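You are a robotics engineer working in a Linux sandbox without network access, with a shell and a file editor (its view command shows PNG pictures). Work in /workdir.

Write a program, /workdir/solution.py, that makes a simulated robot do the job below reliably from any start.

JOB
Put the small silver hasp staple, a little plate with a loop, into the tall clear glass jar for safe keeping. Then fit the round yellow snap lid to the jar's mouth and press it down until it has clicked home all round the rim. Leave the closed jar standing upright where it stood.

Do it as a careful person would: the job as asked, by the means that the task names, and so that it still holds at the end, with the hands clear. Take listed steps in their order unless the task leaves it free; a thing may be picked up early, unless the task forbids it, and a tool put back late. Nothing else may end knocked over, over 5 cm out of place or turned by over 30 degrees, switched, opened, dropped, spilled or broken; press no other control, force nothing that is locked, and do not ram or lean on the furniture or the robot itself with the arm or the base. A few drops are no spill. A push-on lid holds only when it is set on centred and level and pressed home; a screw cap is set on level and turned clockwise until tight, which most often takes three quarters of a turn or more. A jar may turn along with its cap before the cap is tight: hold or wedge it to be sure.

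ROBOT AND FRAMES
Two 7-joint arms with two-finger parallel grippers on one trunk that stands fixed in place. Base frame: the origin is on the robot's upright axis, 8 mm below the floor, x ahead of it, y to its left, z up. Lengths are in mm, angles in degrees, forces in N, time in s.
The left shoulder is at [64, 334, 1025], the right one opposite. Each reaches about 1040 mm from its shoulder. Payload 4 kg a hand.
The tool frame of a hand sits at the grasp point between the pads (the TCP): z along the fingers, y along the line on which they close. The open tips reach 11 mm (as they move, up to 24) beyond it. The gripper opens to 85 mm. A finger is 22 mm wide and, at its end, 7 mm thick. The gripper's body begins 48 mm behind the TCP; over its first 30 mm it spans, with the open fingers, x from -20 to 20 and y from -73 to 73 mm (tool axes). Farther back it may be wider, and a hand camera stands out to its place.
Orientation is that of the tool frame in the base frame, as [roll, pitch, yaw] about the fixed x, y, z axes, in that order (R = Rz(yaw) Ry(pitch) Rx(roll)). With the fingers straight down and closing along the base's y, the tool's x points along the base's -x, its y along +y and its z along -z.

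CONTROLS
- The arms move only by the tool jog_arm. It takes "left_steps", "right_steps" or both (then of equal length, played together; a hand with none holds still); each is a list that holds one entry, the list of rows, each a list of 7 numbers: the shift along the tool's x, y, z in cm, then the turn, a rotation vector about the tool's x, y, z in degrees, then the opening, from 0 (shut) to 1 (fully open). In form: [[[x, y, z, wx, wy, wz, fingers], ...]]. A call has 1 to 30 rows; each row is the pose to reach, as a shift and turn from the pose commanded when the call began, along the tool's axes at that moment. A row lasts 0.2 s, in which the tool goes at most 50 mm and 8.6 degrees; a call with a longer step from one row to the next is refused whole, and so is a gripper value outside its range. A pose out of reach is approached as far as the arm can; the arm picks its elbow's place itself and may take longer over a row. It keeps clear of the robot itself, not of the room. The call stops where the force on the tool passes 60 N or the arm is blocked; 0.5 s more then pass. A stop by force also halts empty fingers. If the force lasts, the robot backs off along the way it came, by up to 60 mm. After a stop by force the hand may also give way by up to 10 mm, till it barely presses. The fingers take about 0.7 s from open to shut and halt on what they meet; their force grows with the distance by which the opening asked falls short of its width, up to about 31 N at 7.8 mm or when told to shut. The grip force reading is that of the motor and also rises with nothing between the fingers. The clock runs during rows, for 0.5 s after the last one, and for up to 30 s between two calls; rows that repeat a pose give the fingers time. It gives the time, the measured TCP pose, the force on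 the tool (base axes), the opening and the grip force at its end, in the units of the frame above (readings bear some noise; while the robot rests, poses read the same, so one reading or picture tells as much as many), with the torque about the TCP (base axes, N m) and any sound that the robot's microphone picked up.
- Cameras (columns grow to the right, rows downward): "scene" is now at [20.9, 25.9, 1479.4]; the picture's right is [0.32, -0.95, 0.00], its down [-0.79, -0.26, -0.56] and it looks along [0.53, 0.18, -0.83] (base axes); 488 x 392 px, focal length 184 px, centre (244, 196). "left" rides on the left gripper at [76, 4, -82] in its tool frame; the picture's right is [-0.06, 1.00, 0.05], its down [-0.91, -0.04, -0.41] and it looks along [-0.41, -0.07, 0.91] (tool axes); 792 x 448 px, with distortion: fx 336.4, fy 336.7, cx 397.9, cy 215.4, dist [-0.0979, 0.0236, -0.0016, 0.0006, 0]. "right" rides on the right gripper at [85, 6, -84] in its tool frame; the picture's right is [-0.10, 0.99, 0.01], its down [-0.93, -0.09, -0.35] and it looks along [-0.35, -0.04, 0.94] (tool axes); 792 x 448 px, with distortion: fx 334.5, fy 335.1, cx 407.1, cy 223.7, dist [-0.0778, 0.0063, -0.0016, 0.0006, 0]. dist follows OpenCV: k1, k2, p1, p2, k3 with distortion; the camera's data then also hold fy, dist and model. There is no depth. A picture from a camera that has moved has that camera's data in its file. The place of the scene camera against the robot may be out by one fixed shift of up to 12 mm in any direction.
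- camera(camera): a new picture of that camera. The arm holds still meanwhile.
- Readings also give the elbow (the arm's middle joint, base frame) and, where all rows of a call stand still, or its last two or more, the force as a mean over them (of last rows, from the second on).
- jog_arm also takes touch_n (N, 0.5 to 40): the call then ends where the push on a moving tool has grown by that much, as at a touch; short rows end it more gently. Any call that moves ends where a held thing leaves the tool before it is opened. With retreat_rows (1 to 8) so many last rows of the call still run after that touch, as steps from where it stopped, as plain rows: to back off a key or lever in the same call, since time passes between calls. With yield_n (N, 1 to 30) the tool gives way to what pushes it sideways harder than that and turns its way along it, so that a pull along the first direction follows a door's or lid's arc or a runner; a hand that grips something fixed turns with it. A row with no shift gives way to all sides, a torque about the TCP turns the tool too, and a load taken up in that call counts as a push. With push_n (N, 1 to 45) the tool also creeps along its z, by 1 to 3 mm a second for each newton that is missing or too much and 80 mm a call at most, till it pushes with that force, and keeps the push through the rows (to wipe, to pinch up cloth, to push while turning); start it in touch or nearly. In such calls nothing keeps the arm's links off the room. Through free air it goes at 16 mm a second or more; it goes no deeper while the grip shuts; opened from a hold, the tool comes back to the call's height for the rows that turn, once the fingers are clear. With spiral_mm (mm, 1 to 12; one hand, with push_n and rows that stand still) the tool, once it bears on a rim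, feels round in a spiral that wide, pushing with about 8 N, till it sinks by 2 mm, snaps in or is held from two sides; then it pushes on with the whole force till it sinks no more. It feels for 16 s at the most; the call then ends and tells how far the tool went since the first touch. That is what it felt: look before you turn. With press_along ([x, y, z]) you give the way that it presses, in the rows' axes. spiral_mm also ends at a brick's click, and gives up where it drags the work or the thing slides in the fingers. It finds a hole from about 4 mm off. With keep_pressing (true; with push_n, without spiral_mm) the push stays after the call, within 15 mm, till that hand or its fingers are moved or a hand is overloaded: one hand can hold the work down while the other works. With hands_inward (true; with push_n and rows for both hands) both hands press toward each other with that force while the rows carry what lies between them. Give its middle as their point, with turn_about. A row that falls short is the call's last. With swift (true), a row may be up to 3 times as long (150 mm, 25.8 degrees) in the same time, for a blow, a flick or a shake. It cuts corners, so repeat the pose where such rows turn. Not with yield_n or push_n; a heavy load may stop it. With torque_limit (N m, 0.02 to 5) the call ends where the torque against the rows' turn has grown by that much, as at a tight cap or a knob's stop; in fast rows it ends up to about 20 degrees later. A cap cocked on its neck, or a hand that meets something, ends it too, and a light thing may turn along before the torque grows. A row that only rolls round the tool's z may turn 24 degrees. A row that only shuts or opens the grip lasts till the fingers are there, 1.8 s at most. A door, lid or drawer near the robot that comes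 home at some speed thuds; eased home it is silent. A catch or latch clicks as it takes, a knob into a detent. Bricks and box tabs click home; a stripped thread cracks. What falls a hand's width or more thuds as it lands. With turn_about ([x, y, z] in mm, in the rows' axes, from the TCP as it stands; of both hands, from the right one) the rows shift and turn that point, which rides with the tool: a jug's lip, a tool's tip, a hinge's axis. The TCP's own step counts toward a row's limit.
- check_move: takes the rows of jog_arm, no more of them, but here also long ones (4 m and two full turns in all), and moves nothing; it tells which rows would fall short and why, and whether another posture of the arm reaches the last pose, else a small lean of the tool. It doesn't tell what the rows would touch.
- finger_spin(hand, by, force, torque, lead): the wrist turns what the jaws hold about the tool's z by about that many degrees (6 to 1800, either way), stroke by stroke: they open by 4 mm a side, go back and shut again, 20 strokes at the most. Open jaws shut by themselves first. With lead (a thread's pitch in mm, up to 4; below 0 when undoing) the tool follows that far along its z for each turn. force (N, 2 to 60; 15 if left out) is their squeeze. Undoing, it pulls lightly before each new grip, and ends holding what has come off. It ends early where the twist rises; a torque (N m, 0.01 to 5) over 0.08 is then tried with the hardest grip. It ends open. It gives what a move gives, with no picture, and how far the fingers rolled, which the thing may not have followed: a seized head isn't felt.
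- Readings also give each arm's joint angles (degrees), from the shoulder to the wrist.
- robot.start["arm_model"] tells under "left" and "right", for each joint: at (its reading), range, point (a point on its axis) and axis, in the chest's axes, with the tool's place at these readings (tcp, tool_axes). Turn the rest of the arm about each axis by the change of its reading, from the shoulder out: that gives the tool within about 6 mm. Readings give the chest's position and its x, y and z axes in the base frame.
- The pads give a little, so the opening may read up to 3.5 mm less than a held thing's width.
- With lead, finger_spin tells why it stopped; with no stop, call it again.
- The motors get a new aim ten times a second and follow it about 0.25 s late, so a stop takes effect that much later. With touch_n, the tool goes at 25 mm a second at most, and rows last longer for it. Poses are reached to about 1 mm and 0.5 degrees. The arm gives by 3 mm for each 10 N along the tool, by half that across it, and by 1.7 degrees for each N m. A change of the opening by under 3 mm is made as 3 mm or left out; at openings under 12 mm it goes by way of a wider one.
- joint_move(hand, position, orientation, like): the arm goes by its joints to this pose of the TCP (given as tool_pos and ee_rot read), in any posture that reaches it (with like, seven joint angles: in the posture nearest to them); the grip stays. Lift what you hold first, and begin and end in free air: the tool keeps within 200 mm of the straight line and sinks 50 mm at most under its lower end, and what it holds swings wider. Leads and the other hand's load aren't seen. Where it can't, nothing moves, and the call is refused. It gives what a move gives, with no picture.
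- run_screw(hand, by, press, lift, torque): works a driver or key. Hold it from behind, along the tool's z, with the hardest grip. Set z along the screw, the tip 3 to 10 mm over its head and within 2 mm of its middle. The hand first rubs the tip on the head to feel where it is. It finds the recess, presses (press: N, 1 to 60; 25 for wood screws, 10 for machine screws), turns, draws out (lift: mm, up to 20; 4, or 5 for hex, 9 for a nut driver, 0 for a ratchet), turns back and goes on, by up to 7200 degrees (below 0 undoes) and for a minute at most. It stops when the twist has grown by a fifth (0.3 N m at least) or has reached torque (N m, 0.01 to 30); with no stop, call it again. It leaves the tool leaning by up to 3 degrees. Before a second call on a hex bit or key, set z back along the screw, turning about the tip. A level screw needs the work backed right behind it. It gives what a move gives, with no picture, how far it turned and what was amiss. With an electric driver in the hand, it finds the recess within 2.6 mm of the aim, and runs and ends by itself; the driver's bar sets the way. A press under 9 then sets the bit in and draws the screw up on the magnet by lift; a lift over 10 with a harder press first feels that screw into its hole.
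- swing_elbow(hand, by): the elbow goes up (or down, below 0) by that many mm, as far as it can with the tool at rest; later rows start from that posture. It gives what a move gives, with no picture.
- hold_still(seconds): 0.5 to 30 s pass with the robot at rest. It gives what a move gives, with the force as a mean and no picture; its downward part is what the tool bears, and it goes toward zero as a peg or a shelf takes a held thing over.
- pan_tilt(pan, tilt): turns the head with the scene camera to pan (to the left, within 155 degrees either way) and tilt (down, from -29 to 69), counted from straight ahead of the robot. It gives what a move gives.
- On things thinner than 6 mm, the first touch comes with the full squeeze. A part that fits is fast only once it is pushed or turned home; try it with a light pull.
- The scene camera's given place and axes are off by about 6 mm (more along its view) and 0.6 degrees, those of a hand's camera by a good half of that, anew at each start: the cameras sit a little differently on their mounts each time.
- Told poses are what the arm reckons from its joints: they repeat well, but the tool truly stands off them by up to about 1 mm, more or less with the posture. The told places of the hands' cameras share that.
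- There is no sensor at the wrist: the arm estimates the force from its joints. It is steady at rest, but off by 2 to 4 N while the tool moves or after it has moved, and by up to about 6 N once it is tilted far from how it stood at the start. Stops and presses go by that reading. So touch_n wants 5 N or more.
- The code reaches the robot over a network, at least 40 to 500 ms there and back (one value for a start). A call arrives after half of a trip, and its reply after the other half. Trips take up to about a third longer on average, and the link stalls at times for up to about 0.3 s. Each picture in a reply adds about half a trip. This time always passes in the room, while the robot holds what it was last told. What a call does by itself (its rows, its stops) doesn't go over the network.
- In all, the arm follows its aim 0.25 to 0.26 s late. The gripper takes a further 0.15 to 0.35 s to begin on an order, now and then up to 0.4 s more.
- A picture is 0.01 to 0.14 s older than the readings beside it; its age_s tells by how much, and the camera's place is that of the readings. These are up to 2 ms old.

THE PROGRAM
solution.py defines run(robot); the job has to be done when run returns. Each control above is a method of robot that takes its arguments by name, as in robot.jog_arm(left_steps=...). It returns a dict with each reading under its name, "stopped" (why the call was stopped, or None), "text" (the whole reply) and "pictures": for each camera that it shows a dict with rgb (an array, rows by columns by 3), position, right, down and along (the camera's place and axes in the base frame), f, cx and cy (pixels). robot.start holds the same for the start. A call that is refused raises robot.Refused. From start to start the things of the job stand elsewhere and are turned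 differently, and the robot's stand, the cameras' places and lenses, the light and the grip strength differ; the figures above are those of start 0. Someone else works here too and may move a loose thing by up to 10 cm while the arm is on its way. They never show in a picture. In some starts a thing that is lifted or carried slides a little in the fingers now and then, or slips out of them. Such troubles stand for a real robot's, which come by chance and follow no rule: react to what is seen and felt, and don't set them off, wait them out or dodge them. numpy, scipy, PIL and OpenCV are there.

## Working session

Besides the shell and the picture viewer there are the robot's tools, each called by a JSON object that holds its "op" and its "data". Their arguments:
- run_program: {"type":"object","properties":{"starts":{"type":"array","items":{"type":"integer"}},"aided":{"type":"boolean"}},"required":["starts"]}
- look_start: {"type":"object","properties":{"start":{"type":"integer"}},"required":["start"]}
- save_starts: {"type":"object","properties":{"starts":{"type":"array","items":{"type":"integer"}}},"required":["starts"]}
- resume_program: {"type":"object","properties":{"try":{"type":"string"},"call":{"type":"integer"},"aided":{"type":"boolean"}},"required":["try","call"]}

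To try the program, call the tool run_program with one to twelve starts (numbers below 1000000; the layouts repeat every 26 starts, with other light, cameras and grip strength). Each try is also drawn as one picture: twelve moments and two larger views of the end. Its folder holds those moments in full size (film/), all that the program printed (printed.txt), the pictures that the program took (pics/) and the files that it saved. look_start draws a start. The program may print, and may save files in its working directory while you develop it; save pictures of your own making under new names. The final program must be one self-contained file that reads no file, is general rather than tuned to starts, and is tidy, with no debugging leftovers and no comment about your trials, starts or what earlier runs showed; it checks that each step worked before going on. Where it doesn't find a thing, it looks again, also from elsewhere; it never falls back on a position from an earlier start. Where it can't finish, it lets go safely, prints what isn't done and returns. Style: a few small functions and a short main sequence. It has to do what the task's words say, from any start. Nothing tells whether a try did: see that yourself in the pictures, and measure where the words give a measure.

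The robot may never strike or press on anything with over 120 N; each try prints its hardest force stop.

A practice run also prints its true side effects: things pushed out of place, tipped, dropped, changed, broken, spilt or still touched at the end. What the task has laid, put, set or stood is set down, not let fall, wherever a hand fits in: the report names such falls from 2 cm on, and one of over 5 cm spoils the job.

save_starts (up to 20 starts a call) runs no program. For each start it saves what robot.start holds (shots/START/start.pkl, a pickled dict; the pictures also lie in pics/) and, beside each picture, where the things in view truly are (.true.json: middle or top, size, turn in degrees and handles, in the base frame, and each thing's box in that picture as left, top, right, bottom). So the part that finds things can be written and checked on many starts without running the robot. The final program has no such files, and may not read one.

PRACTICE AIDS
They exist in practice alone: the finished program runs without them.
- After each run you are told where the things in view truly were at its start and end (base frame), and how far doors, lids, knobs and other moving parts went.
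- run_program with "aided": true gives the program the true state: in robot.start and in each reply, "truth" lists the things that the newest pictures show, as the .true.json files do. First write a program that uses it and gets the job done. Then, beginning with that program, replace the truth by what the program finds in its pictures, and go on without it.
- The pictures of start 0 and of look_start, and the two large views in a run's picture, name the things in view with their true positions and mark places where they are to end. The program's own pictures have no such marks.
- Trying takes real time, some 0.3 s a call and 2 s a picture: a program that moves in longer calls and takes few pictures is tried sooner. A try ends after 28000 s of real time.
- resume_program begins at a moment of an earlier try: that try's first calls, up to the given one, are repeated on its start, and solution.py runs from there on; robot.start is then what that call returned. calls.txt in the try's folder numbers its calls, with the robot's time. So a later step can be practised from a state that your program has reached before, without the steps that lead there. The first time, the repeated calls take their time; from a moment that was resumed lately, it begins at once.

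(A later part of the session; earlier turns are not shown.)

{"op": "resume_program", "data": {"try": "048_start42", "call": 35, "aided": true}}

```text
start 42: the program ran to its end; ended at 334 s after 84 calls; force stops 0; side effects: none; picture: runs/064_start42/film.png
truly, at the start (base frame, mm): hasp staple middle [744.0, 329.0, 791.0], turned -129.0 degrees; glass storage jar middle [778.0, 100.0, 863.0], turned -119.0 degrees
truly, at the end (base frame, mm): glass storage jar middle [777.0, 101.0, 863.0], turned -124.0 degrees; lid middle [777.0, 101.0, 948.0], turned -95.0 degrees; punched disc middle [793.0, 273.0, 781.0], turned -6.0 degrees; old punched disc middle [805.0, 299.0, 781.0], turned -118.0 degrees; old punched disc middle [809.0, 311.0, 781.0], turned -21.0 degrees; punched disc middle [797.0, 325.0, 781.0], turned 125.0 degrees; old punched disc middle [825.0, 341.0, 781.0], turned -152.0 degrees; old punched disc middle [855.0, 336.0, 781.0], turned -69.0 degrees; old punched disc middle [838.0, 350.0, 781.0], turned -68.0 degrees; old punched disc middle [858.0, 347.0, 781.0], turned -68.0 degrees; old punched disc middle [817.0, 359.0, 781.0], turned -46.0 degrees; old punched disc middle [829.0, 360.0, 781.0], turned -20.0 degrees; old punched disc middle [777.0, 367.0, 781.0], turned 14.0 degrees; punched disc middle [851.0, 356.0, 781.0], turned -8.0 degrees; punched disc middle [817.0, 370.0, 781.0], turned -74.0 degrees; old punched disc middle [850.0, 367.0, 781.0], turned -51.0 degrees
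truly, parts that move: hinge leaf turns from 0 (shut) to -180 (open) degrees: 0 at the start, 0 to 0 on the way, 0 at the end; hinge leaf turns from 0 (shut) to -180 (open) degrees: 0 at the start, 0 to 0 on the way, 0 at the end; hinge leaf turns from 0 (shut) to -180 (open) degrees: 0 at the start, 0 to 0 on the way, 0 at the end; hinge leaf turns from 0 (shut) to -180 (open) degrees: 0 at the start, 0 to 0 on the way, 0 at the end; hinge leaf turns from 0 (shut) to -180 (open) degrees: 0 at the start, 0 to 0 on the way, 0 at the end; hinge leaf turns from 0 (shut) to -180 (open) degrees: 0 at the start, 0 to 0 on the way, 0 at the end; hinge leaf turns from 0 (shut) to -180 (open) degrees: -86.9 at the start, -86.9 to -86.9 on the way, -86.9 at the end; hinge leaf turns from 0 (shut) to -180 (open) degrees: -58.3 at the start, -58.3 to -58.3 on the way, -58.3 at the end
close_jar: nothing is between the hands
True
```

```bash
cd /workdir && cat mk.sh && wc -l parts/*.py && cat parts/d_task.py
```

```text
cat parts/[a-d]_*.py > main.py
cat main.py "$@" > solution.py
python3 -c "import main"
  123 parts/a_geometry.py
  227 parts/b_vision.py
  260 parts/c_robot.py
  326 parts/d_task.py
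   58 parts/z_dev.py
  994 total
# ---------------------------------------------------------------- carrying with both hands

def both_round(foot, headings, gap):
    return {hand: rim_pose(foot, heading, gap) for hand, heading in zip(HANDS, headings)}


class Hold:
    """The lid, or the equally wide jar, squeezed between the four fingertips of both hands."""

    def __init__(self, arms, headings):
        self.arms, self.headings, self.holding = arms, headings, False
        self.squeeze, self.trim, self.idle = 8.0, 0.0, 0.0

    def across(self):
        return unit(self.headings.mean() + 90)

    def pressure(self):
        return (self.arms.force("left") - self.arms.force("right")) @ self.across() / 2

    def feel(self):
        """The thing's foot, from the circle through the fingertips; also evens out the next move's hold."""
        corners = np.vstack([self.arms.corners(hand, 1) for hand in HANDS])
        middle = corners.mean(0)
        flat = (corners - middle)[:, :2]
        middle[:2] += np.linalg.lstsq(np.c_[2 * flat, np.ones(4)], (flat ** 2).sum(1), rcond=None)[0][:2]
        self.holding = abs(span(corners - middle).mean() - LID_RADIUS) < 2.8
        if not self.holding:
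            raise Setback("nothing is between the hands")
        lacking = RIM_FORCE - (self.pressure() - self.idle)
        if abs(lacking) > 1.5:
            self.squeeze = np.clip(self.squeeze + 0.6 * lacking, 7, 20)
        self.trim += 0.35 * (corners[2:, 2].mean() - corners[:2, 2].mean())
        return middle - RIM_HEIGHT * UP

    def move(self, foot, step):
        for _ in range(3):
            inward = self.trim * UP - self.squeeze * self.across()
            goals = {hand: rim_pose(foot + SIDE[hand] * inward, heading) for hand, heading in zip(HANDS, self.headings)}
            arrived = self.arms.move(goals, step=step, rest=2, give=40)
            felt = self.feel()
            if arrived:
                return felt
        raise Setback("the hands are held up")

    def take(self, foot):
        self.arms.move(both_round(foot, self.headings, 0.6), step=4, rest=2)
        self.idle = self.pressure()
        for lift in (0, 0, 20):
            self.move(foot + lift * UP, 4)

    def carry(self, start, end, headings, height):
        """Lift the thing from one foot to a height and bring it over another."""
        way = np.linspace(np.r_[start[:2], height], np.r_[end[:2], height], 3)
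        for foot, self.headings in zip(way, np.linspace(self.headings, headings, 3)):
            self.move(foot, 15)

    def lower(self, foot):
        """Centre the thing exactly above a foot, then go down to it slowly."""
        aim = above = foot + 22 * UP
        for _ in range(5):
            miss = above - self.move(aim, 5)
            if span(miss) < 0.4:
                break
            aim = aim + miss
        return self.move(aim + foot - above, 2)

    def ease(self, back=0, down=0):
        """Take the squeeze off: aim each hand this far back and down from where it is."""
        goals = {hand: (self.arms.pose(hand)[0] - back * unit(heading) - down * UP, attitude(heading, RIM_PITCH))
                 for hand, heading in zip(HANDS, self.headings)}
        self.arms.back_off(goals, step=5, rest=2, give=40)

    def let_go(self, bench):
        """Slide the fingers down the thing's side until it no longer wedges them apart, then draw them back."""
        self.ease()
        for down in (14, 24, 34):
            if self.holding:
                room = min(self.arms.corners(hand, -1)[:, 2].min() for hand in HANDS) - bench
                self.ease(4, min(down, room + 3))
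                self.holding = max(map(self.arms.opening, HANDS)) > JAWS_OPEN + 0.45
        self.ease(RIM_GAP)


def shift_jar(arms, scene, place):
    """Take the jar by its wall and set it down at another place."""
    (first, last), wall = plan_carry(scene, scene.jar, place), 100 * UP
    scene.jar_home = scene.jar if scene.jar_home is None else scene.jar_home
    arms.go(both_round(scene.jar + (CARRY_HEIGHT + 25) * UP, first, RIM_GAP), jaws=JAWS_OPEN)
    arms.go(both_round(scene.jar + wall, first, RIM_GAP), step=8, touch_n=7)
    hold = Hold(arms, first)
    try:
        hold.take(scene.jar + wall)
        hold.carry(scene.jar, place, last, scene.bench + wall[2] + 17)
        hold.lower(place + wall - 5 * UP)
    finally:
        hold.let_go(scene.bench)
    arms.rise(scene.overhead())
    scene.survey()
    if span(scene.jar - place) > 8:
        raise Setback("the jar does not stand where it was set")


# ---------------------------------------------------------------- the staple

def get_at(arms, scene, staple):
    """The hand and attitude for the staple; where the jar bars the way, it is first set aside."""
    with suppress(Setback):
        return plan_pinch(staple, scene.jar, scene.lid)
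    shift_jar(arms, scene, plan_room(scene, staple))
    return plan_pinch(staple, scene.jar, scene.lid)


def pinch_staple(arms, scene):
    """Look closely at the staple, feel for the bench beside it and pinch its loop; return the hand."""
    staple = scene.find_staple()
    scene.tried.append(staple.foot)
    hand, turn = get_at(arms, scene, staple)
    lean = abs(turn[2, 1])

    def above(height):
        return {hand: pose_with(PINCH_POINT, staple.foot + height * UP, turn)}

    arms.go(stance(ASIDE) | above(TRAVEL_HEIGHT), jaws=PINCH_JAWS)
    scene.check_jar(scene.look())
    arms.go(above(60), step=10, touch_n=10)
    staple = fit_staple(scene.look([hand]), staple.foot)
    if staple.score < 0.15:
        raise scene.missing("staple")
    arms.go(above(30), step=10, touch_n=8)
    arms.move(above(-8), step=2, touch_n=6)
    scene.check_touch(arms.corners(hand, -1)[:, 2].min() - 7 * lean + 0.3)
    arms.move(arms.shifted([hand], (6 - 10 * lean) * UP))
    arms.move(arms.shifted([hand], 0), jaws=0, rest=2)
    if not arms.pinches(hand):
        raise Setback("the fingers shut on nothing")
    scene.tried.pop()
    return hand


def check_pinch(arms, hand):
    if not arms.pinches(hand):
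        raise Setback("the staple has slipped from the fingers")


def lower_into_jar(arms, scene, hand):
    """Reach as deep into the jar as the hand fits, and let the staple go there."""
    heading = bearing(scene.jar - SHOULDER[hand])
    overs = [pose_with(PINCH_POINT, scene.jar + TRAVEL_HEIGHT * UP + ahead * unit(heading), attitude(heading, pitch))
             for pitch, ahead in ((80, 7), (72, 12), (65, 15), (58, 18), (51, 18), (45, 18))]
    position, turn = next((pose for pose in overs if can_reach(hand, pose)), overs[-1])
    depth = next(d for d in count(60) if clearance((position - d * UP, turn), 16, scene.jar, JAR_HEIGHT) < 3)
    arms.rise(scene.overhead())
    check_pinch(arms, hand)
    arms.go(stance(ASIDE) | {hand: (position, turn)}, step=20)
    scene.check_jar(scene.look())
    arms.go(arms.shifted([hand], -depth * UP), step=5, touch_n=7)
    scene.check_jar(scene.look())
    check_pinch(arms, hand)
    arms.heard = ""
    arms.move(arms.shifted([hand], 0), jaws=arms.opening(hand) + 14, rest=4)
    if "thud" not in arms.heard:
        raise Setback("the staple was not heard to land")


def put_staple_back(arms, scene, hand, position, turn):
    arms.rise(scene.overhead())
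    arms.go({hand: (np.r_[position[:2], scene.overhead()], turn)}, step=20)
    arms.move({hand: (position, turn)}, step=10, touch_n=8)
    arms.move(arms.shifted([hand], 0), jaws=PINCH_JAWS)


def stow_staple(arms, scene):
    if scene.staple_in_jar():
        return
    hand = pinch_staple(arms, scene)
    taken_at = arms.aim[hand]
    try:
        lower_into_jar(arms, scene, hand)
    finally:
        if arms.pinches(hand):
            put_staple_back(arms, scene, hand, *taken_at)


# ---------------------------------------------------------------- the lid

def slide_lid(arms, scene):
    """Push the lid over the bench with the shut fingers, to where both hands can take it."""
    start, end, hand, turn = plan_slide(scene)
    way, across = unit(bearing(end - start) + np.array([0, 90]))
    leading_edge = turn @ (np.sign(way @ turn) * [16, 7, 0])

    def above(spot, height):
        return {hand: pose_with(PINCH_POINT, spot + height * UP - (leading_edge @ across) * across, turn)}

    arms.go(stance(ASIDE) | above(start, TRAVEL_HEIGHT), jaws=0)
    arms.go(above(start, 20), step=10, touch_n=8)
    arms.go(above(end, 20), step=8, touch_n=10)
    arms.go(above(end - 8 * way, 20))
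    arms.rise(scene.overhead())
    scene.survey()


def reach_round_lid(arms, scene):
    """Bring the fingertips down beside the lid's rim, looking on the way; return its foot."""
    headings = plan_carry(scene, scene.lid, scene.jar)[0]
    arms.go(both_round(np.r_[scene.lid[:2], scene.bench + CARRY_HEIGHT + 25], headings, RIM_GAP), jaws=JAWS_OPEN)
    views = scene.look()
    scene.check_jar(views)
    foot = spot_lid(views, scene.lid, (10, 10, 0))
    arms.go(both_round(foot + 2 * UP, headings, RIM_GAP), step=8, touch_n=10)
    views = scene.look()
    foot = spot_lid(views, foot)
    if all(seal_shows(view, foot) for view in views):
        raise Setback("the lid lies upside down")
    return np.r_[foot[:2], max(foot[2], scene.bench)]


def sink_lid(hold, scene):
    """Lower the lid into the jar's mouth; where it rides on the rim, try again close by."""
    slid = 0
    for aside in (0, *3.5 * unit(np.arange(0, 360, 60)), 0):
        goal = scene.seat() + aside - (7 + slid) * UP
        felt = hold.lower(goal)
        if "snap" in hold.arms.heard:
            return
        seen = spot_lid(scene.look(), felt)
        slid, proud = seen[2] - felt[2], seen[2] - scene.seat()[2]
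        if proud < SEAT_PLAY:
            break
    borne = felt[2] - goal[2] > 3 or proud > -4
    if not borne or proud > MOUTH_PLAY:
        raise Setback("the lid does not come to rest in the jar's mouth")


def set_lid_on(arms, scene, foot):
    """Carry the lid onto the jar; on a setback, lay it back where it was."""
    (first, last), height = plan_carry(scene, scene.lid, scene.jar), scene.bench + CARRY_HEIGHT
    hold = Hold(arms, first)
    try:
        hold.take(foot)
        hold.carry(foot, scene.jar, last, height)
        sink_lid(hold, scene)
    except Setback:
        hold.carry(hold.feel(), foot, first, height)
        hold.move(foot, 8)
        raise
    finally:
        hold.let_go(scene.bench)


def press_lid(arms, foot, headings):
    """Press with four fingertips spaced round the lid, harder and harder until it has snapped."""
    tips = np.array([-11, 0, tip_reach(PRESS_JAWS)])
    spots = {hand: foot + LID_HEIGHT * UP + SIDE[hand] * PRESS_OFFSET * unit(headings.mean() + 90) for hand in HANDS}

    def above(height):
        return {hand: pose_with(tips, spots[hand] + height * UP, attitude(heading, PRESS_PITCH))
                for hand, heading in zip(HANDS, headings)}

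    def load():
        return sum(arms.force(hand)[2] for hand in HANDS)

    arms.rise(foot[2] + 75)
    arms.go(above(30), jaws=PRESS_JAWS, step=20)
    arms.go(above(5), step=5, rest=2)
    idle = load()
    for _ in range(16):
        drift = {hand: (arms.corners(hand, -1).mean(0) - spots[hand]) * [1, 1, 0] for hand in HANDS}
        arms.move({hand: (position - 4.5 * UP - drift[hand], turn) for hand, (position, turn) in arms.aim.items()},
                  step=3, rest=2, give=80)
        if load() - idle > PRESS_FORCES["snap" not in arms.heard]:
            break
    arms.back_off(above(18), step=4)
    arms.rise(foot[2] + 75)
    if "snap" not in arms.heard:
        raise Setback("the lid did not snap")


def fit_lid(arms, scene):
    if not scene.lid_on_jar() and widest(rim_grips(scene.lid, scene.jar)) < 147:
        slide_lid(arms, scene)
    set_lid_on(arms, scene, reach_round_lid(arms, scene))
    scene.check_lid_seated()


def close_jar(arms, scene):
    if not scene.lid_seated(MOUTH_PLAY if "snap" in arms.heard else SEAT_PLAY):
        arms.heard = ""
        fit_lid(arms, scene)
    press_lid(arms, scene.lid, plan_carry(scene, scene.lid, scene.jar)[1])
    scene.check_lid_seated()


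# ---------------------------------------------------------------- the job

def persist(step, arms, scene, tries=12):
    """Survey the bench and try the step, anew after each setback; True once it has worked."""
    for _ in range(tries):
        try:
            scene.survey()
            step(arms, scene)
            return True
        except (Setback, arms.robot.Refused) as setback:
            print(f"{step.__name__}: {setback}")
        finally:
            arms.rise(scene.overhead())
    return False


def return_jar(arms, scene):
    shift_jar(arms, scene, scene.jar_home)


def run(robot):
    arms = Arms(robot)
    scene = Scene(arms)
    stowed = persist(stow_staple, arms, scene)
    if scene.jar_home is not None and not persist(return_jar, arms, scene):
        print("Not done: the jar is not back in its place.")
    if not stowed:
        print("Not done: the staple is not in the jar, and the lid is not on.")
    elif not persist(close_jar, arms, scene):
        print("Not done: the staple is in the jar, but the lid is not pressed home.")
    else:
        print("Done: the staple is in the jar and the lid has snapped home.")
    arms.move(stance(ASIDE))
```

```bash
cd /workdir && cat lh.sh; cat runs/064_start42/printed.txt; sh lh.sh 064_start42 'lower.sink' 60
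```

```text
# compact lid log
grep -v '   pic\|fit_staple\|calibrate' runs/$1/log.txt | sed 's/np.float[0-9]*//g; s/; the commanded pose.*//; s/ \[[ 0-9-]*\]$//; s/{.step.: \([0-9]*\).*give.: 40}/s\1/; s/  */ /g; s/ hd -*[0-9]*//' | awk "/${2:-plan_carry}/{f=1} f" | awk '/unfold/{s=2;next} s>0{s--;next} {print}' | awk '/^[0-9]/{printf "\n%s",$0;next} /^ [lr] /{sub(/^ [lr] \[[^]]*\]/,"|");printf " %s",$0;next} /felt/{printf "%s",$0;next} {printf "\n%s",$0}' | head -${3:-60} | cut -c1-260
close_jar: nothing is between the hands
True

208.8 move/lower/sink_lid s5 True  | err [ 4.4 12.8 -0.1] F [5.6, 12.2, -1.6] op 86.4 | err [ 4.1 -11.6 -2.2] F [1.1, -13.2, -1.8] op 86.1 felt [782.17 100.74 950.62] R 48.6 squeeze 16.7 pressure 12.1 idle 0.7 trim -0.8
210.4 move/lower/sink_lid s5 True  | err [ 5. 14.1 0.8] F [5.6, 13.8, -1.5] op 86.4 | err [ 4.3 -12.5 -2.8] F [0.6, -13.9, -3.1] op 86.1 felt [778.16 100.27 951.67] R 48.6 squeeze 16.7 pressure 13.3 idle 0.7 trim -1.6
212.0 move/lower/sink_lid s5 True  | err [ 4.8 13.9 0.3] F [5.2, 13.6, 0.9] op 86.4 | err [ 4.4 -12.7 -2.9] F [0.2, -15.7, -2.3] op 86.4 felt [777.8 99.54 951.22] R 48.7 squeeze 16.7 pressure 14.1 idle 0.7 trim -1.7
213.6 move/lower/sink_lid s5 True  | err [ 4.6 13.9 0.3] F [5.2, 13.6, 1.8] op 86.4 | err [ 4.3 -12.7 -2.8] F [-0.6, -15.3, -1.8] op 86.4 felt [777.66 100.06 951.57] R 48.7 squeeze 16.7 pressure 13.9 idle 0.7 trim -1.6
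217.3 move/lower/sink_lid s2 True  | err [ 4.9 13.7 6.9] F [8.1, 13.9, 8.2] op 86.4 | err [ 4.3 -12.9 4.3] F [-1.8, -15.4, 3.3] op 86.4 felt [777.81 99.9 936.47] R 48.7 squeeze 16.7 pressure 14.2 idle 0.7 trim -1.4
 TRUTH lid [778.0, 100.0, 949.0] 0 -96.0
 search lid_evidence match_lid/spot_lid/spot_lid [777.49 100.22 937.1 ] 0.73
220.7 move/lower/sink_lid s5 True  | err [ 4.3 14.6 -0.7] F [6.0, 15.4, -1.7] op 86.4 | err [ 3.7 -12.1 -1.9] F [-2.0, -15.3, -2.7] op 86.4 felt [785.42 101.25 945.42] R 48.7 squeeze 16.7 pressure 14.9 idle 0.7 trim -0.9
222.2 move/lower/sink_lid s5 True  | err [ 4.4 14.5 -1.3] F [7.9, 14.5, -2.0] op 86.4 | err [ 4. -12.1 -1.2] F [-0.2, -15.3, 0.2] op 86.4 felt [781.52 99.97 946.37] R 48.7 squeeze 16.7 pressure 14.4 idle 0.7 trim -0.2
226.0 move/lower/sink_lid s2 True  | err [ 4.8 15.2 11.3] F [5.8, 16.0, 10.2] op 86.4 | err [ 4. -10.9 14.6] F [-4.0, -14.7, 13.7] op 86.4 felt [781.64 100.97 938.79] R 48.6 squeeze 16.7 pressure 14.9 idle 0.7 trim 1.1
 TRUTH glass storage jar [780.0, 102.0, 863.0] 0 -122.0
 TRUTH lid [782.0, 101.0, 953.0] 6 -96.0
 search lid_evidence match_lid/spot_lid/spot_lid [782.26 97.22 940.35] 0.7
229.7 move/lower/sink_lid s5 True  | err [ 4.6 14.3 -3.4] F [5.2, 14.8, -5.5] op 86.4 | err [ 4.1 -12. 2. ] F [-0.8, -14.4, 2.3] op 86.4 felt [783.94 104.21 945.07] R 48.6 squeeze 16.7 pressure 14.1 idle 0.7 trim 2.3
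231.2 move/lower/sink_lid s5 True  | err [ 4.9 14.3 -3.2] F [6.2, 13.4, -5.8] op 86.4 | err [ 4. -12.2 1. ] F [-2.0, -12.8, 3.0] op 86.4 felt [779.75 102.91 945.02] R 48.7 squeeze 16.7 pressure 12.6 idle 0.7 trim 2.2
234.9 move/lower/sink_lid s2 True  | err [ 4.8 14.2 8.4] F [8.0, 15.2, 7.2] op 86.4 | err [ 4.4 -12.3 11.2] F [-2.7, -13.4, 9.8] op 86.4 felt [779.91 102.81 934.09] R 48.7 squeeze 16.7 pressure 13.9 idle 0.7 trim 1.7
 TRUTH glass storage jar [780.0, 103.0, 863.0] 0 -123.0
 TRUTH lid [780.0, 103.0, 949.0] 1 -96.0
 search lid_evidence match_lid/spot_lid/spot_lid [780.22 103.12 936.59] 0.72
238.5 move/lower/sink_lid s5 True  | err [ 4.8 14.1 -1.6] F [5.4, 13.0, -4.0] op 86.4 | err [ 4.3 -12.3 -0.9] F [-0.7, -14.6, -1.7] op 86.4 felt [780.65 103.95 943.57] R 48.6 squeeze 16.7 pressure 13.3 idle 0.7 trim 0.8
240.2 move/lower/sink_lid s5 True  | err [ 4.7 14.2 -0.3] F [6.1, 13.7, -0.9] op 86.4 | err [ 4.2 -12.2 -1.5] F [-0.5, -13.9, -2.6] op 86.4 felt [776.05 103.07 944.82] R 48.6 squeeze 16.7 pressure 13.3 idle 0.7 trim -0.2
243.9 move/lower/sink_lid s2 True  | err [ 4.5 10.4 6.3] F [5.0, 10.3, 7.6] op 85.8 | err [ 4.6 -10.1 4.5] F [0.8, -12.9, 4.0] op 86.1 felt [775.97 101.87 929.16] R 47.1 squeeze 18.5 pressure 11.0 idle 0.7 trim -0.7
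 TRUTH glass storage jar [776.0, 102.0, 863.0] 0 -122.0
 TRUTH lid [774.0, 102.0, 953.0] 7 -96.0
 search lid_evidence match_lid/spot_lid/spot_lid [771.9 101.87 941.35] 0.69
247.1 move/lower/sink_lid s5 True  | err [ 3.1 10.9 0.3] F [2.1, 9.5, -2.4] op 86.1 | err [ 3.1 -9.1 -0.9] F [0.3, -10.3, -2.0] op 86.1
249.1 back_off/ease s5 True  | err [0.3 0.4 0.1] F [2.1, -0.7, -0.2] op 85.0 | err [ 0.1 -0.6 -0.1] F [0.7, -0.2, -0.8] op 85.8
251.0 back_off/ease s5 True  | err [ 0.1 -0.4 -0.2] F [5.4, -1.3, -4.1] op 84.7 | err [ 0.2 -0.4 0.1] F [2.5, -0.6, -0.8] op 85.0
252.8 back_off/rise {'step': 20} True  | err [-0.2 -0.9 0.6] F [2.6, -0.5, -0.5] op 84.7 | err [-0.4 0.7 0.2] F [2.1, 0.6, -1.2] op 85.0
 TRUTH hasp staple [794.0, 95.0, 796.0] 0 -113.0
 TRUTH glass storage jar [777.0, 100.0, 863.0] 0 -124.0
 TRUTH lid [777.0, 101.0, 949.0] 0 -96.0
 search jar_evidence survey [777.5 100.62 780.99] 0.64
 search lid_evidence match_lid/survey [ 986.88 -442.5 780.99] 0.18
 search lid_evidence match_lid/survey [777.19 100.31 937.43] 0.72
 plan_carry close_jar (array([-87, 81]), array([-87, 81]))
308.3 back_off/rise {'step': 20} True  | err [ 0.1 -0.3 -0.1] F [3.3, -0.8, -0.9] op 84.7 | err [-0.2 -0.3 -0.3] F [3.2, -0.3, 0.9] op 85.0
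312.9 press_lid/close_jar {'jaws': 44, 'step': 20} True  | err [-0.4 -0.6 0.1] F [2.3, -1.0, -0.3] op 44.1 | err [ 0.1 0.1 -0.1] F [2.9, -0.8, -2.2] op 44.4
315.4 press_lid/close_jar {'step': 5, 'rest': 2} True  | err [-0.4 -0. -0.1] F [1.9, 0.8, -0.1] op 44.1 | err [ 0.1 -0. -0.3] F [2.5, 0.0, -0.7] op 44.4
317.1 press_lid/close_jar {'step': 3, 'rest': 2, 'give': 80} True  | err [ 0. -0. 0.2] F [2.7, -0.6, 0.4] op 44.1 | err [0.4 0.2 0.1] F [2.7, -0.1, -2.2] op 44.1
318.8 press_lid/close_jar {'step': 3, 'rest': 2, 'give': 80} True  | err [ 0. -0.1 3.5] F [3.5, 0.5, 3.9] op 44.1 | err [-0.2 0.3 2.1] F [2.8, 0.6, 2.2] op 44.4
320.6 press_lid/close_jar {'step': 3, 'rest': 2, 'give': 80} True  | err [ 0.1 -0.1 7.8] F [3.7, 0.8, 8.3] op 44.1 | err [-0.5 0.4 6.5] F [1.1, 0.4, 5.9] op 44.4
322.3 press_lid/close_jar {'step': 3, 'rest': 2, 'give': 80} True  | err [ 0.1 -0. 12.1] F [4.7, 0.6, 12.7] op 44.1 | err [-0.9 0.6 10.8] F [1.9, 0.9, 9.0] op 44.4
324.0 press_lid/close_jar {'step': 3, 'rest': 2, 'give': 80} True ['heard: snap'] | err [-0.1 -0.2 15.4] F [6.4, -1.2, 16.7] op 44.4 | err [-0.7 0.5 14.5] F [-0.1, -0.6, 13.3] op 44.4
325.7 press_lid/close_jar {'step': 3, 'rest': 2, 'give': 80} True  | err [-0.7 -0.5 19.8] F [5.9, -2.3, 21.5] op 44.4 | err [-0.6 0.5 19. ] F [0.2, 0.1, 16.5] op 44.4
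328.8 back_off/press_lid {'step': 4} True  | err [-0.4 -0.5 0.5] F [2.5, 0.2, -1.7] op 44.1 | err [-0.1 0.7 -0.4] F [0.6, 0.2, 0.0] op 44.4
329.9 back_off/rise {'step': 20} True  | err [-0.7 -0.2 -0. ] F [2.5, 0.3, -1.9] op 44.1 | err [-0.1 0.4 -0.7] F [2.2, 0.0, -0.4] op 44.4
331.6 rise/press_lid/close_jar {'jaws': 85} True  | err [-0.8 -0. -0.1] F [2.5, 0.3, -1.8] op 85.0 | err [ 0.1 0.3 -0.5] F [2.1, 0.0, -0.3] op 85.0
 TRUTH glass storage jar [777.0, 101.0, 863.0] 0 -124.0
 TRUTH lid [777.0, 101.0, 948.0] 0 -95.0
 search lid_evidence match_lid/spot_lid/spot_lid [777.5 100.31 936.18] 0.8
334.1 back_off/rise {'step': 20} True  | err [-0.6 -0.2 0.2] F [4.6, -1.0, -0.5] op 85.0 | err [ 0.1 -0. -0.2] F [0.8, 0.2, -2.0] op 85.0
```

```bash
cd /workdir && cat parts/a_geometry.py parts/b_vision.py
```

```text
"""Put the hasp staple into the glass jar, then fit the snap lid and press it home.

The lid is wider than a gripper opens, so both hands carry it between their open fingertips.
Lengths are in mm and angles in degrees. A hand's pose is (position, rotation matrix) in the base
frame; a thing's foot is the middle of its underside.
"""
from collections import namedtuple
from contextlib import suppress
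from functools import partial
from itertools import count, product
from statistics import median_low

import cv2
import numpy as np
from scipy import ndimage
from scipy.optimize import least_squares
from scipy.spatial.transform import Rotation

UP = np.array([0.0, 0.0, 1.0])
HANDS = ("left", "right")
SIDE = {"left": 1, "right": -1}
SHOULDER = {hand: np.array([64.0, 334.0 * SIDE[hand], 1025.0]) for hand in HANDS}
UPPER_ARM, FOREARM, HAND_LENGTH, JAWS_OPEN = 421, 314, 310, 85
ARM_REACH, WRIST_BEND = 718, 104

JAR_RADIUS, JAR_HEIGHT, JAR_FLOOR = 50.0, 164.0, 5.0
LID_RADIUS, LID_HEIGHT, PLUG_HEIGHT = 49.5, 25.0, 9.5
# How far above its seat the lid may seem when it lies level in the mouth, and before it rides wholly on the rim.
SEAT_PLAY, MOUTH_PLAY = 2.3, 7.0
# How the staple can lie: its plate's level half width, other half width, slope and middle's height.
STAPLE_LIES = ((15, 11, 0, 1.5), (11, 15, 53, 13), (15, 11, 80, 11))

PINCH_POINT, PINCH_JAWS = np.array([0.0, 0.0, 16.0]), 50
RIM_PITCH, RIM_HEIGHT, RIM_GAP, RIM_FORCE = 40, 19, 10, 14
PRESS_PITCH, PRESS_JAWS, PRESS_OFFSET, PRESS_FORCES = 40, 44, 27, (36, 62)
TRAVEL_HEIGHT, CARRY_HEIGHT = 225, 178

WORK_MIDDLE, WORK_HALF = np.array([720.0, 0.0, 0.0]), (270, 560, 0)
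# Position, heading and pitch of the left and the right hand while they photograph the bench, or wait.
LOOKOUTS = ((((520, 310, 1090), -5, 38), ((520, -230, 1090), 10, 38)),
            (((610, 110, 1070), 20, 48), ((680, -370, 1050), 70, 32)),
            (((680, 450, 1050), -70, 32), ((610, -20, 1070), -20, 48)))
LOOKOUT_SHIFTS = ((0, 0, 0), (20, 70, 0), (20, -90, 0), (-60, 0, 0))
ASIDE = (((670, 470, 1060), -65, 30), ((670, -450, 1060), 65, 30))
BRIGHT, BLUE = np.float32([1, 1, 1]) / 3, np.float32([-0.6, -0.4, 1])

Staple = namedtuple("Staple", "score foot yaw")


class Setback(Exception):
    """A step's check has failed."""


# ---------------------------------------------------------------- geometry

def unit(heading):
    angle = np.radians(heading)
    return np.stack([np.cos(angle), np.sin(angle), 0 * angle], -1)


def bearing(way):
    return np.degrees(np.arctan2(way[..., 1], way[..., 0]))


def span(way):
    return np.hypot(way[..., 0], way[..., 1])


def count_near(spot, others):
    return sum(span(spot - other) < 15 for other in others)


def grid(middle, half, step):
    axes = [np.arange(-(h // s), h // s + 1) * s for h, s in np.broadcast(half, step)]
    return (middle + np.stack(np.meshgrid(*axes, indexing="ij"), -1)).squeeze()


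def attitude(heading, pitch, lean=0):
    """Fingers along the heading and pitched down, camera on top, the whole hand leaning sideways."""
    return Rotation.from_euler("yxz", [pitch, lean, heading], degrees=True).as_matrix()[:, ::-1] * [1, -1, 1]


def tip_reach(jaws):
    """How far the fingertips stand beyond the TCP."""
    return np.sqrt(57.5 ** 2 - (jaws / 2 - 5.5) ** 2) - 33


def pose_with(tool_point, place, turn):
    return place - turn @ tool_point, turn


def rim_pose(foot, heading, gap=0):
    """Both open fingertips' upper corners on a circle round the lid, at the height of its rim."""
    place = foot + RIM_HEIGHT * UP - np.sqrt((LID_RADIUS + gap) ** 2 - JAWS_OPEN ** 2 / 4) * unit(heading)
    return pose_with([11, 0, tip_reach(JAWS_OPEN)], place, attitude(heading, RIM_PITCH))


def can_reach(hand, pose):
    """Whether the pose leaves the arm some length, and the wrist some bend, to spare."""
    arm = pose[0] - HAND_LENGTH * pose[1][:, 2] - SHOULDER[hand]
    length = np.linalg.norm(arm)
    cosines = arm @ pose[1][:, 2] / length, (length ** 2 + FOREARM ** 2 - UPPER_ARM ** 2) / (2 * length * FOREARM)
    hand_angle, forearm_angle = np.degrees(np.arccos(np.clip(cosines, -1, 1)))
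    return length < ARM_REACH and hand_angle - forearm_angle < WRIST_BEND


def hand_balls(pose, jaws):
    """Middles and radii of balls that cover the fingers, knuckles, camera and wrist."""
    half, tip = jaws / 2, tip_reach(jaws)
    one_side = [(0, half + 3, tip - 9, 12), (0, half + 8, tip - 30, 15), (0, half / 2 + 30, tip - 55, 18),
                (0, half / 4 + 44, -65, 20), (88, 0, -95, 26), (58, 30, -155, 22), (-35, 0, -82, 24),
                *((0, 0, z, 47) for z in range(-115, -HAND_LENGTH, -38))]
    balls = np.array([(x, y * side, z, r) for x, y, z, r in one_side for side in (-1, 1)])
    return pose[0] + balls[:, :3] @ pose[1].T, balls[:, 3]


def clearance(pose, jaws, foot, height):
    """Distance from a hand to the wall of the jar, or to the rim of the lid."""
    middles, radii = hand_balls(pose, jaws)
    above = np.maximum(middles[:, 2] - foot[2] - height, 0)
    return (np.hypot(span(middles - foot) - JAR_RADIUS + 2, above) - radii - 2).min()


# ---------------------------------------------------------------- pictures

class View:
    """A hand camera's picture, with corrections to the camera's place and a mask over the hands."""

    def __init__(self, hand, picture, poses, jaws, mount):
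        self.picture, self.mount, self.nudge = picture, mount, np.zeros(3)
        self.colour = np.log(picture["rgb"].astype(np.float32) + 12)
        self.grey, self.sheen = self.colour.mean(2), blur(self.colour @ np.c_[BRIGHT, 1.5 * BLUE], 0.8)
        self.free = np.zeros(self.grey.shape, np.float32)
        self.free[3:-3, 3:-3] = 1
        for other in HANDS:
            (self.mask_fingers if other == hand else self.mask_hand)(poses[other], jaws[other])

    def mask_fingers(self, pose, jaws):
        half, tip = jaws / 2, tip_reach(jaws)
        outline = [(14, half - 4, tip + 4), (14, half + 15, tip + 4), (14, half - 4, tip - 45),
                   (24, half + 38, tip - 45), (24, 76, -50), (24, 0, -50)]
        for side in (-1, 1):
            finger = np.array([(x * face, y * side, z) for x, y, z in outline for face in (-1, 1)])
            pixels = self.project(pose[0] + finger @ pose[1].T)
            cv2.fillConvexPoly(self.free, cv2.convexHull(pixels.astype(np.int32)), 0)

    def mask_hand(self, pose, jaws):
        middles, radii = hand_balls(pose, jaws)
        eye, axes = self.place()
        for pixel, radius, depth in zip(self.project(middles), radii, (middles - eye) @ axes[2]):
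            if depth > 2 * radius:
                cv2.circle(self.free, pixel.astype(int).tolist(), int(1.3 * radius * self.picture["f"] / depth), 0, -1)

    def place(self):
        told = np.array([self.picture[name] for name in ("right", "down", "along")])
        turn = Rotation.from_rotvec(self.mount[3:], degrees=True).as_matrix()
        return self.picture["position"] + self.mount[:3] @ told + self.nudge, turn @ told

    def project(self, points):
        eye, axes = self.place()
        x, y, z = np.moveaxis((points - eye) @ axes.T, -1, 0)
        x, y = x / np.maximum(z, 1), y / np.maximum(z, 1)
        lens = self.picture
        k1, k2, p1, p2, k3 = lens["dist"]
        r2 = np.minimum(x * x + y * y, 4)
        gain = 1 + r2 * (k1 + r2 * (k2 + r2 * k3)) + np.clip(2 * (p1 * y + p2 * x), -0.1, 0.1)
        return np.stack([lens["f"] * (x * gain + p2 * r2) + lens["cx"],
                         lens["fy"] * (y * gain + p1 * r2) + lens["cy"]], -1) - 0.5

    def sample(self, image, points):
        """The image's values at these points of the room, and whether each is in sight."""
        pixels = self.project(points).astype(np.float32)
        return (cv2.remap(image, pixels, None, cv2.INTER_LINEAR, borderMode=cv2.BORDER_REPLICATE),
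                cv2.remap(self.free, pixels, None, cv2.INTER_NEAREST))


def blur(image, sigma):
    return cv2.GaussianBlur(image, (0, 0), sigma)


def texture(view, points, sigma=0.7):
    flat, seen = view.sample(blur(view.grey, sigma), points)
    detail = blur(flat, 0.8) - blur(flat, 4)
    return detail / np.sqrt(blur(detail ** 2, 3) + 1e-5) * seen, seen


def agreement(views, points):
    """Near 1 where the views show the same texture at a level sheet of points, else near 0."""
    maps, seen = np.array([texture(view, points, 2) for view in views]).swapaxes(0, 1)
    power = (maps ** 2).sum(0)
    return blur(maps.sum(0) ** 2 - power, 4) / (blur((seen.sum(0) - 1) * power, 4) + 0.3)


def vertex(before, peak, after):
    return 0.5 * (before - after) / (before - 2 * peak + after - 1e-9)


def match_patches(views, middle, step=1.5, wide=22, slack=9):
    """Patches of bench seen twice: both views' numbers and where each view puts the patch."""
    points = grid(middle, WORK_HALF, step)
    maps, seen = zip(*(texture(view, points) for view in views))
    eyes = np.array([view.place()[0] for view in views])
    for row, col in product(*(range(wide, size - wide, 20) for size in points.shape[:2])):
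        window, spot = np.s_[row - wide:row + wide + 1, col - wide:col + wide + 1], points[row, col]
        nearest = [k for k in np.argsort(np.linalg.norm(eyes - spot, axis=1)) if seen[k][window].all()]
        for a, b in ((a, b) for n, a in enumerate(nearest[:2]) for b in nearest[n + 1:]):
            fit = cv2.matchTemplate(maps[b][window], maps[a][window][slack:-slack, slack:-slack], cv2.TM_CCOEFF_NORMED)
            i, j = np.unravel_index(fit.argmax(), fit.shape)
            if fit[i, j] > 0.6 and 0 < min(i, j) and max(i, j) < 2 * slack:
                shift = [i + vertex(*fit[i - 1:i + 2, j]) - slack, j + vertex(*fit[i, j - 1:j + 2]) - slack, 0]
                yield a, b, spot, spot + step * np.array(shift)


def calibrate(views, mounts, middle, doubt):
    """Adjust the cameras' places until the views agree on the bench top; return its height."""
    matches = list(match_patches(views, middle))
    if len(matches) < 30:
        raise Setback("the bench top can't be made out")
    pairs = np.array([match[:2] for match in matches])
    rise = np.zeros(1)
    unknowns = [rise, *mounts.values(), *(view.nudge for view in views)]
    spread = np.r_[doubt, [2.5, 2.5, 3.5, 0.3, 0.3, 0.3] * 2, [0.4] * 3 * len(views)]

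    def places():
        return [np.array(part)[pairs] for part in zip(*(view.place() for view in views))]

    def misfit(values):
        for unknown, part in zip(unknowns, np.split(values, np.cumsum([len(u) for u in unknowns]))):
            unknown[:] = part
        eyes, axes = places()
        ways = np.einsum("npij,npi->npj", axes, rays)
        hits = eyes + ways * (middle[2] + rise - eyes[..., 2:]) / ways[..., 2:]
        gaps = (hits[:, 0, :2] - hits[:, 1, :2]) / 0.5
        size = (gaps ** 2).sum(1, keepdims=True) + 1e-9
        return np.r_[(gaps * np.sqrt(np.log1p(size) / size)).ravel(), values / spread]

    old_eyes, old_axes = places()
    rays = np.einsum("npij,npj->npi", old_axes, np.array([match[2:] for match in matches]) - old_eyes)
    misfit(least_squares(misfit, np.concatenate(unknowns), x_scale=spread, ftol=1e-4, max_nfev=40).x)
    return middle[2] + rise[0]


# ---------------------------------------------------------------- finding things

def jar_evidence(view, feet, band):
    """How much darker the glass is than its background along both upright outlines."""
    way = view.place()[0] - feet
    swing = np.degrees(np.arccos(JAR_RADIUS / np.maximum(span(way), JAR_RADIUS)))
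    axis = feet[:, None] + np.linspace(22, JAR_HEIGHT - 6, int(50 / band))[:, None] * UP
    total = weight = 0
    for side in (-1, 1):
        out = unit(bearing(way) + side * swing)[:, None]
        outer, seen = view.sample(view.grey, axis + (JAR_RADIUS + band) * out)
        inner, also = view.sample(view.grey, axis + (JAR_RADIUS - band) * out)
        seen = seen * also * (span(way) > JAR_RADIUS + 15)[:, None]
        total += (np.clip((outer - inner) / 0.2, -1, 1) * seen).mean(1) / 2
        weight += seen.mean(1) / 2
    return total, weight


def lid_evidence(view, feet, band):
    """How much yellower the lid is than what shows just beyond its edge."""
    out = unit(np.arange(0, 360, 5 * max(band, 1)))
    near = (view.place()[0] - feet) @ out.T > LID_RADIUS + 10
    axis = feet[:, None] + np.where(near, PLUG_HEIGHT, LID_HEIGHT - 1)[..., None] * UP
    yellow = view.colour @ (0.5 * BRIGHT - BLUE)
    outer, seen = view.sample(yellow, axis + (LID_RADIUS + band) * out)
    inner, also = view.sample(yellow, axis + (LID_RADIUS - band) * out)
    return (np.tanh((inner - outer) / 0.25) * seen * also).mean(1), (seen * also).mean(1)


def plate_evidence(lie, view, poses, band):
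    """How crisply all four edges of the staple's bluish plate show; a pose is foot and yaw."""
    across, along, slope, height = lie
    first = unit(poses[:, 3])
    second = unit(poses[:, 3] + 90) * np.cos(np.radians(slope)) + UP * np.sin(np.radians(slope))
    scores, seen = [], 1
    for out, reach, way, length in ((first, across, second, along), (second, along, first, across)):
        line = poses[:, None, :3] + height * UP + np.linspace(3 - length, length - 3, 8)[:, None] * way[:, None]
        for side in (-1, 1):
            square = [view.sample(view.sheen, line + (side * (reach + off) * out + on * way)[:, None])
                      for off, on in product((-band, band), repeat=2)]
            (in1, in2, out1, out2), free = zip(*square)
            step = (in1 + in2 - out1 - out2) / 2
            power, ripple = (step ** 2).sum(2), ((in1 - in2) ** 2 + (out1 - out2) ** 2).sum(2)
            edge = (power - ripple) / (power + ripple + 0.03 ** 2) + 0.3 * np.tanh(step[..., 1] / 0.12)
            scores.append(edge.reshape(-1, 2, 4).mean(2))
            seen = seen * free[-1].mean(1)
    return np.sort(np.hstack(scores), 1)[:, :6].mean(1) * seen, seen


def search(views, evidence, pose, half, step, bands):
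    """The pose with the best evidence and its score, sought on ever finer grids."""
    best = -1
    for band in bands:
        poses = grid(pose, half, step).reshape(-1, len(pose))
        total, weight = np.hstack([np.sum([evidence(view, part, band) for view in views], 0)
                                   for part in np.array_split(poses, len(poses) // 8000 + 1)])
        scores = total / (weight + 0.15 * len(views))
        pose, best = poses[scores.argmax()], max(best, scores.max())
        half, step = np.minimum(half, step), np.divide(step, 2)
    return pose, best


def match_lid(views, foot, half):
    return search(views, lid_evidence, foot, half, 5, (4, 3, 2, 1.2, 0.8))


def spot_lid(views, foot, half=(10, 10, 15)):
    """The foot of a lid that should be right under both cameras."""
    foot, score = match_lid(views, foot, half)
    if score < 0.3:
        raise Setback("the lid is not seen under the hands")
    return foot


def seal_shows(view, foot):
    """Whether a close view shows the grey seal within the lid's outline: then it lies upside down."""
    arc = unit(bearing(view.place()[0] - foot) + np.arange(-40, 41, 4))
    points = foot + LID_HEIGHT * UP + np.arange(36, LID_RADIUS - 2, 0.5)[:, None, None] * arc
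    yellow = view.sample(view.colour @ -BLUE, points)[0].mean(1)
    return yellow.min() < 0.72 * yellow[:6].mean()


def fit_staple(views, foot, half=10):
    fits = [search(views, partial(plate_evidence, lie), [*foot, 0], (half, half, 0, 180 if lie[2] else 90),
                   (2, 2, 1, 12), (1.5, 1, 1)) for lie in STAPLE_LIES]
    pose, score = max(fits, key=lambda fit: fit[1])
    return Staple(score, pose[:3], pose[3])


def metal_glints(views, middle, half, most):
    """Strength and place of small spots that are bluer than the bench and shine anew in each view."""
    points = grid(middle + 3 * UP, half, 2)
    details, seen = [], []
    for view in views:
        flat, free = view.sample(view.colour @ np.c_[BRIGHT, BLUE], points)
        coarse = ndimage.median_filter(blur(flat, 1)[1::3, 1::3], (11, 11, 1))
        details.append(flat - cv2.resize(coarse, flat.shape[1::-1]))
        seen.append(cv2.erode(free, np.ones((9, 9)))[..., None])
    details, seen = np.array(details), np.array(seen)
    mean = (details * seen).sum(0) / (seen.sum(0) + 1e-6)
    change = (abs(details - mean) * seen).sum(0) / (seen.sum(0) + 0.5)
    metal = np.sqrt(np.clip(mean[..., 1], 0, 0.2) * np.minimum(change[..., 0] + 0.2 * abs(mean[..., 0]), 0.3))
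    blob = blur(metal, 3) - 1.5 * blur(metal, 12)
    peaks = blob == ndimage.maximum_filter(blob, 21)
    best = np.argsort(-blob[peaks])[:most]
    return list(zip(blob[peaks][best], points[peaks][best] - 3 * UP))
```

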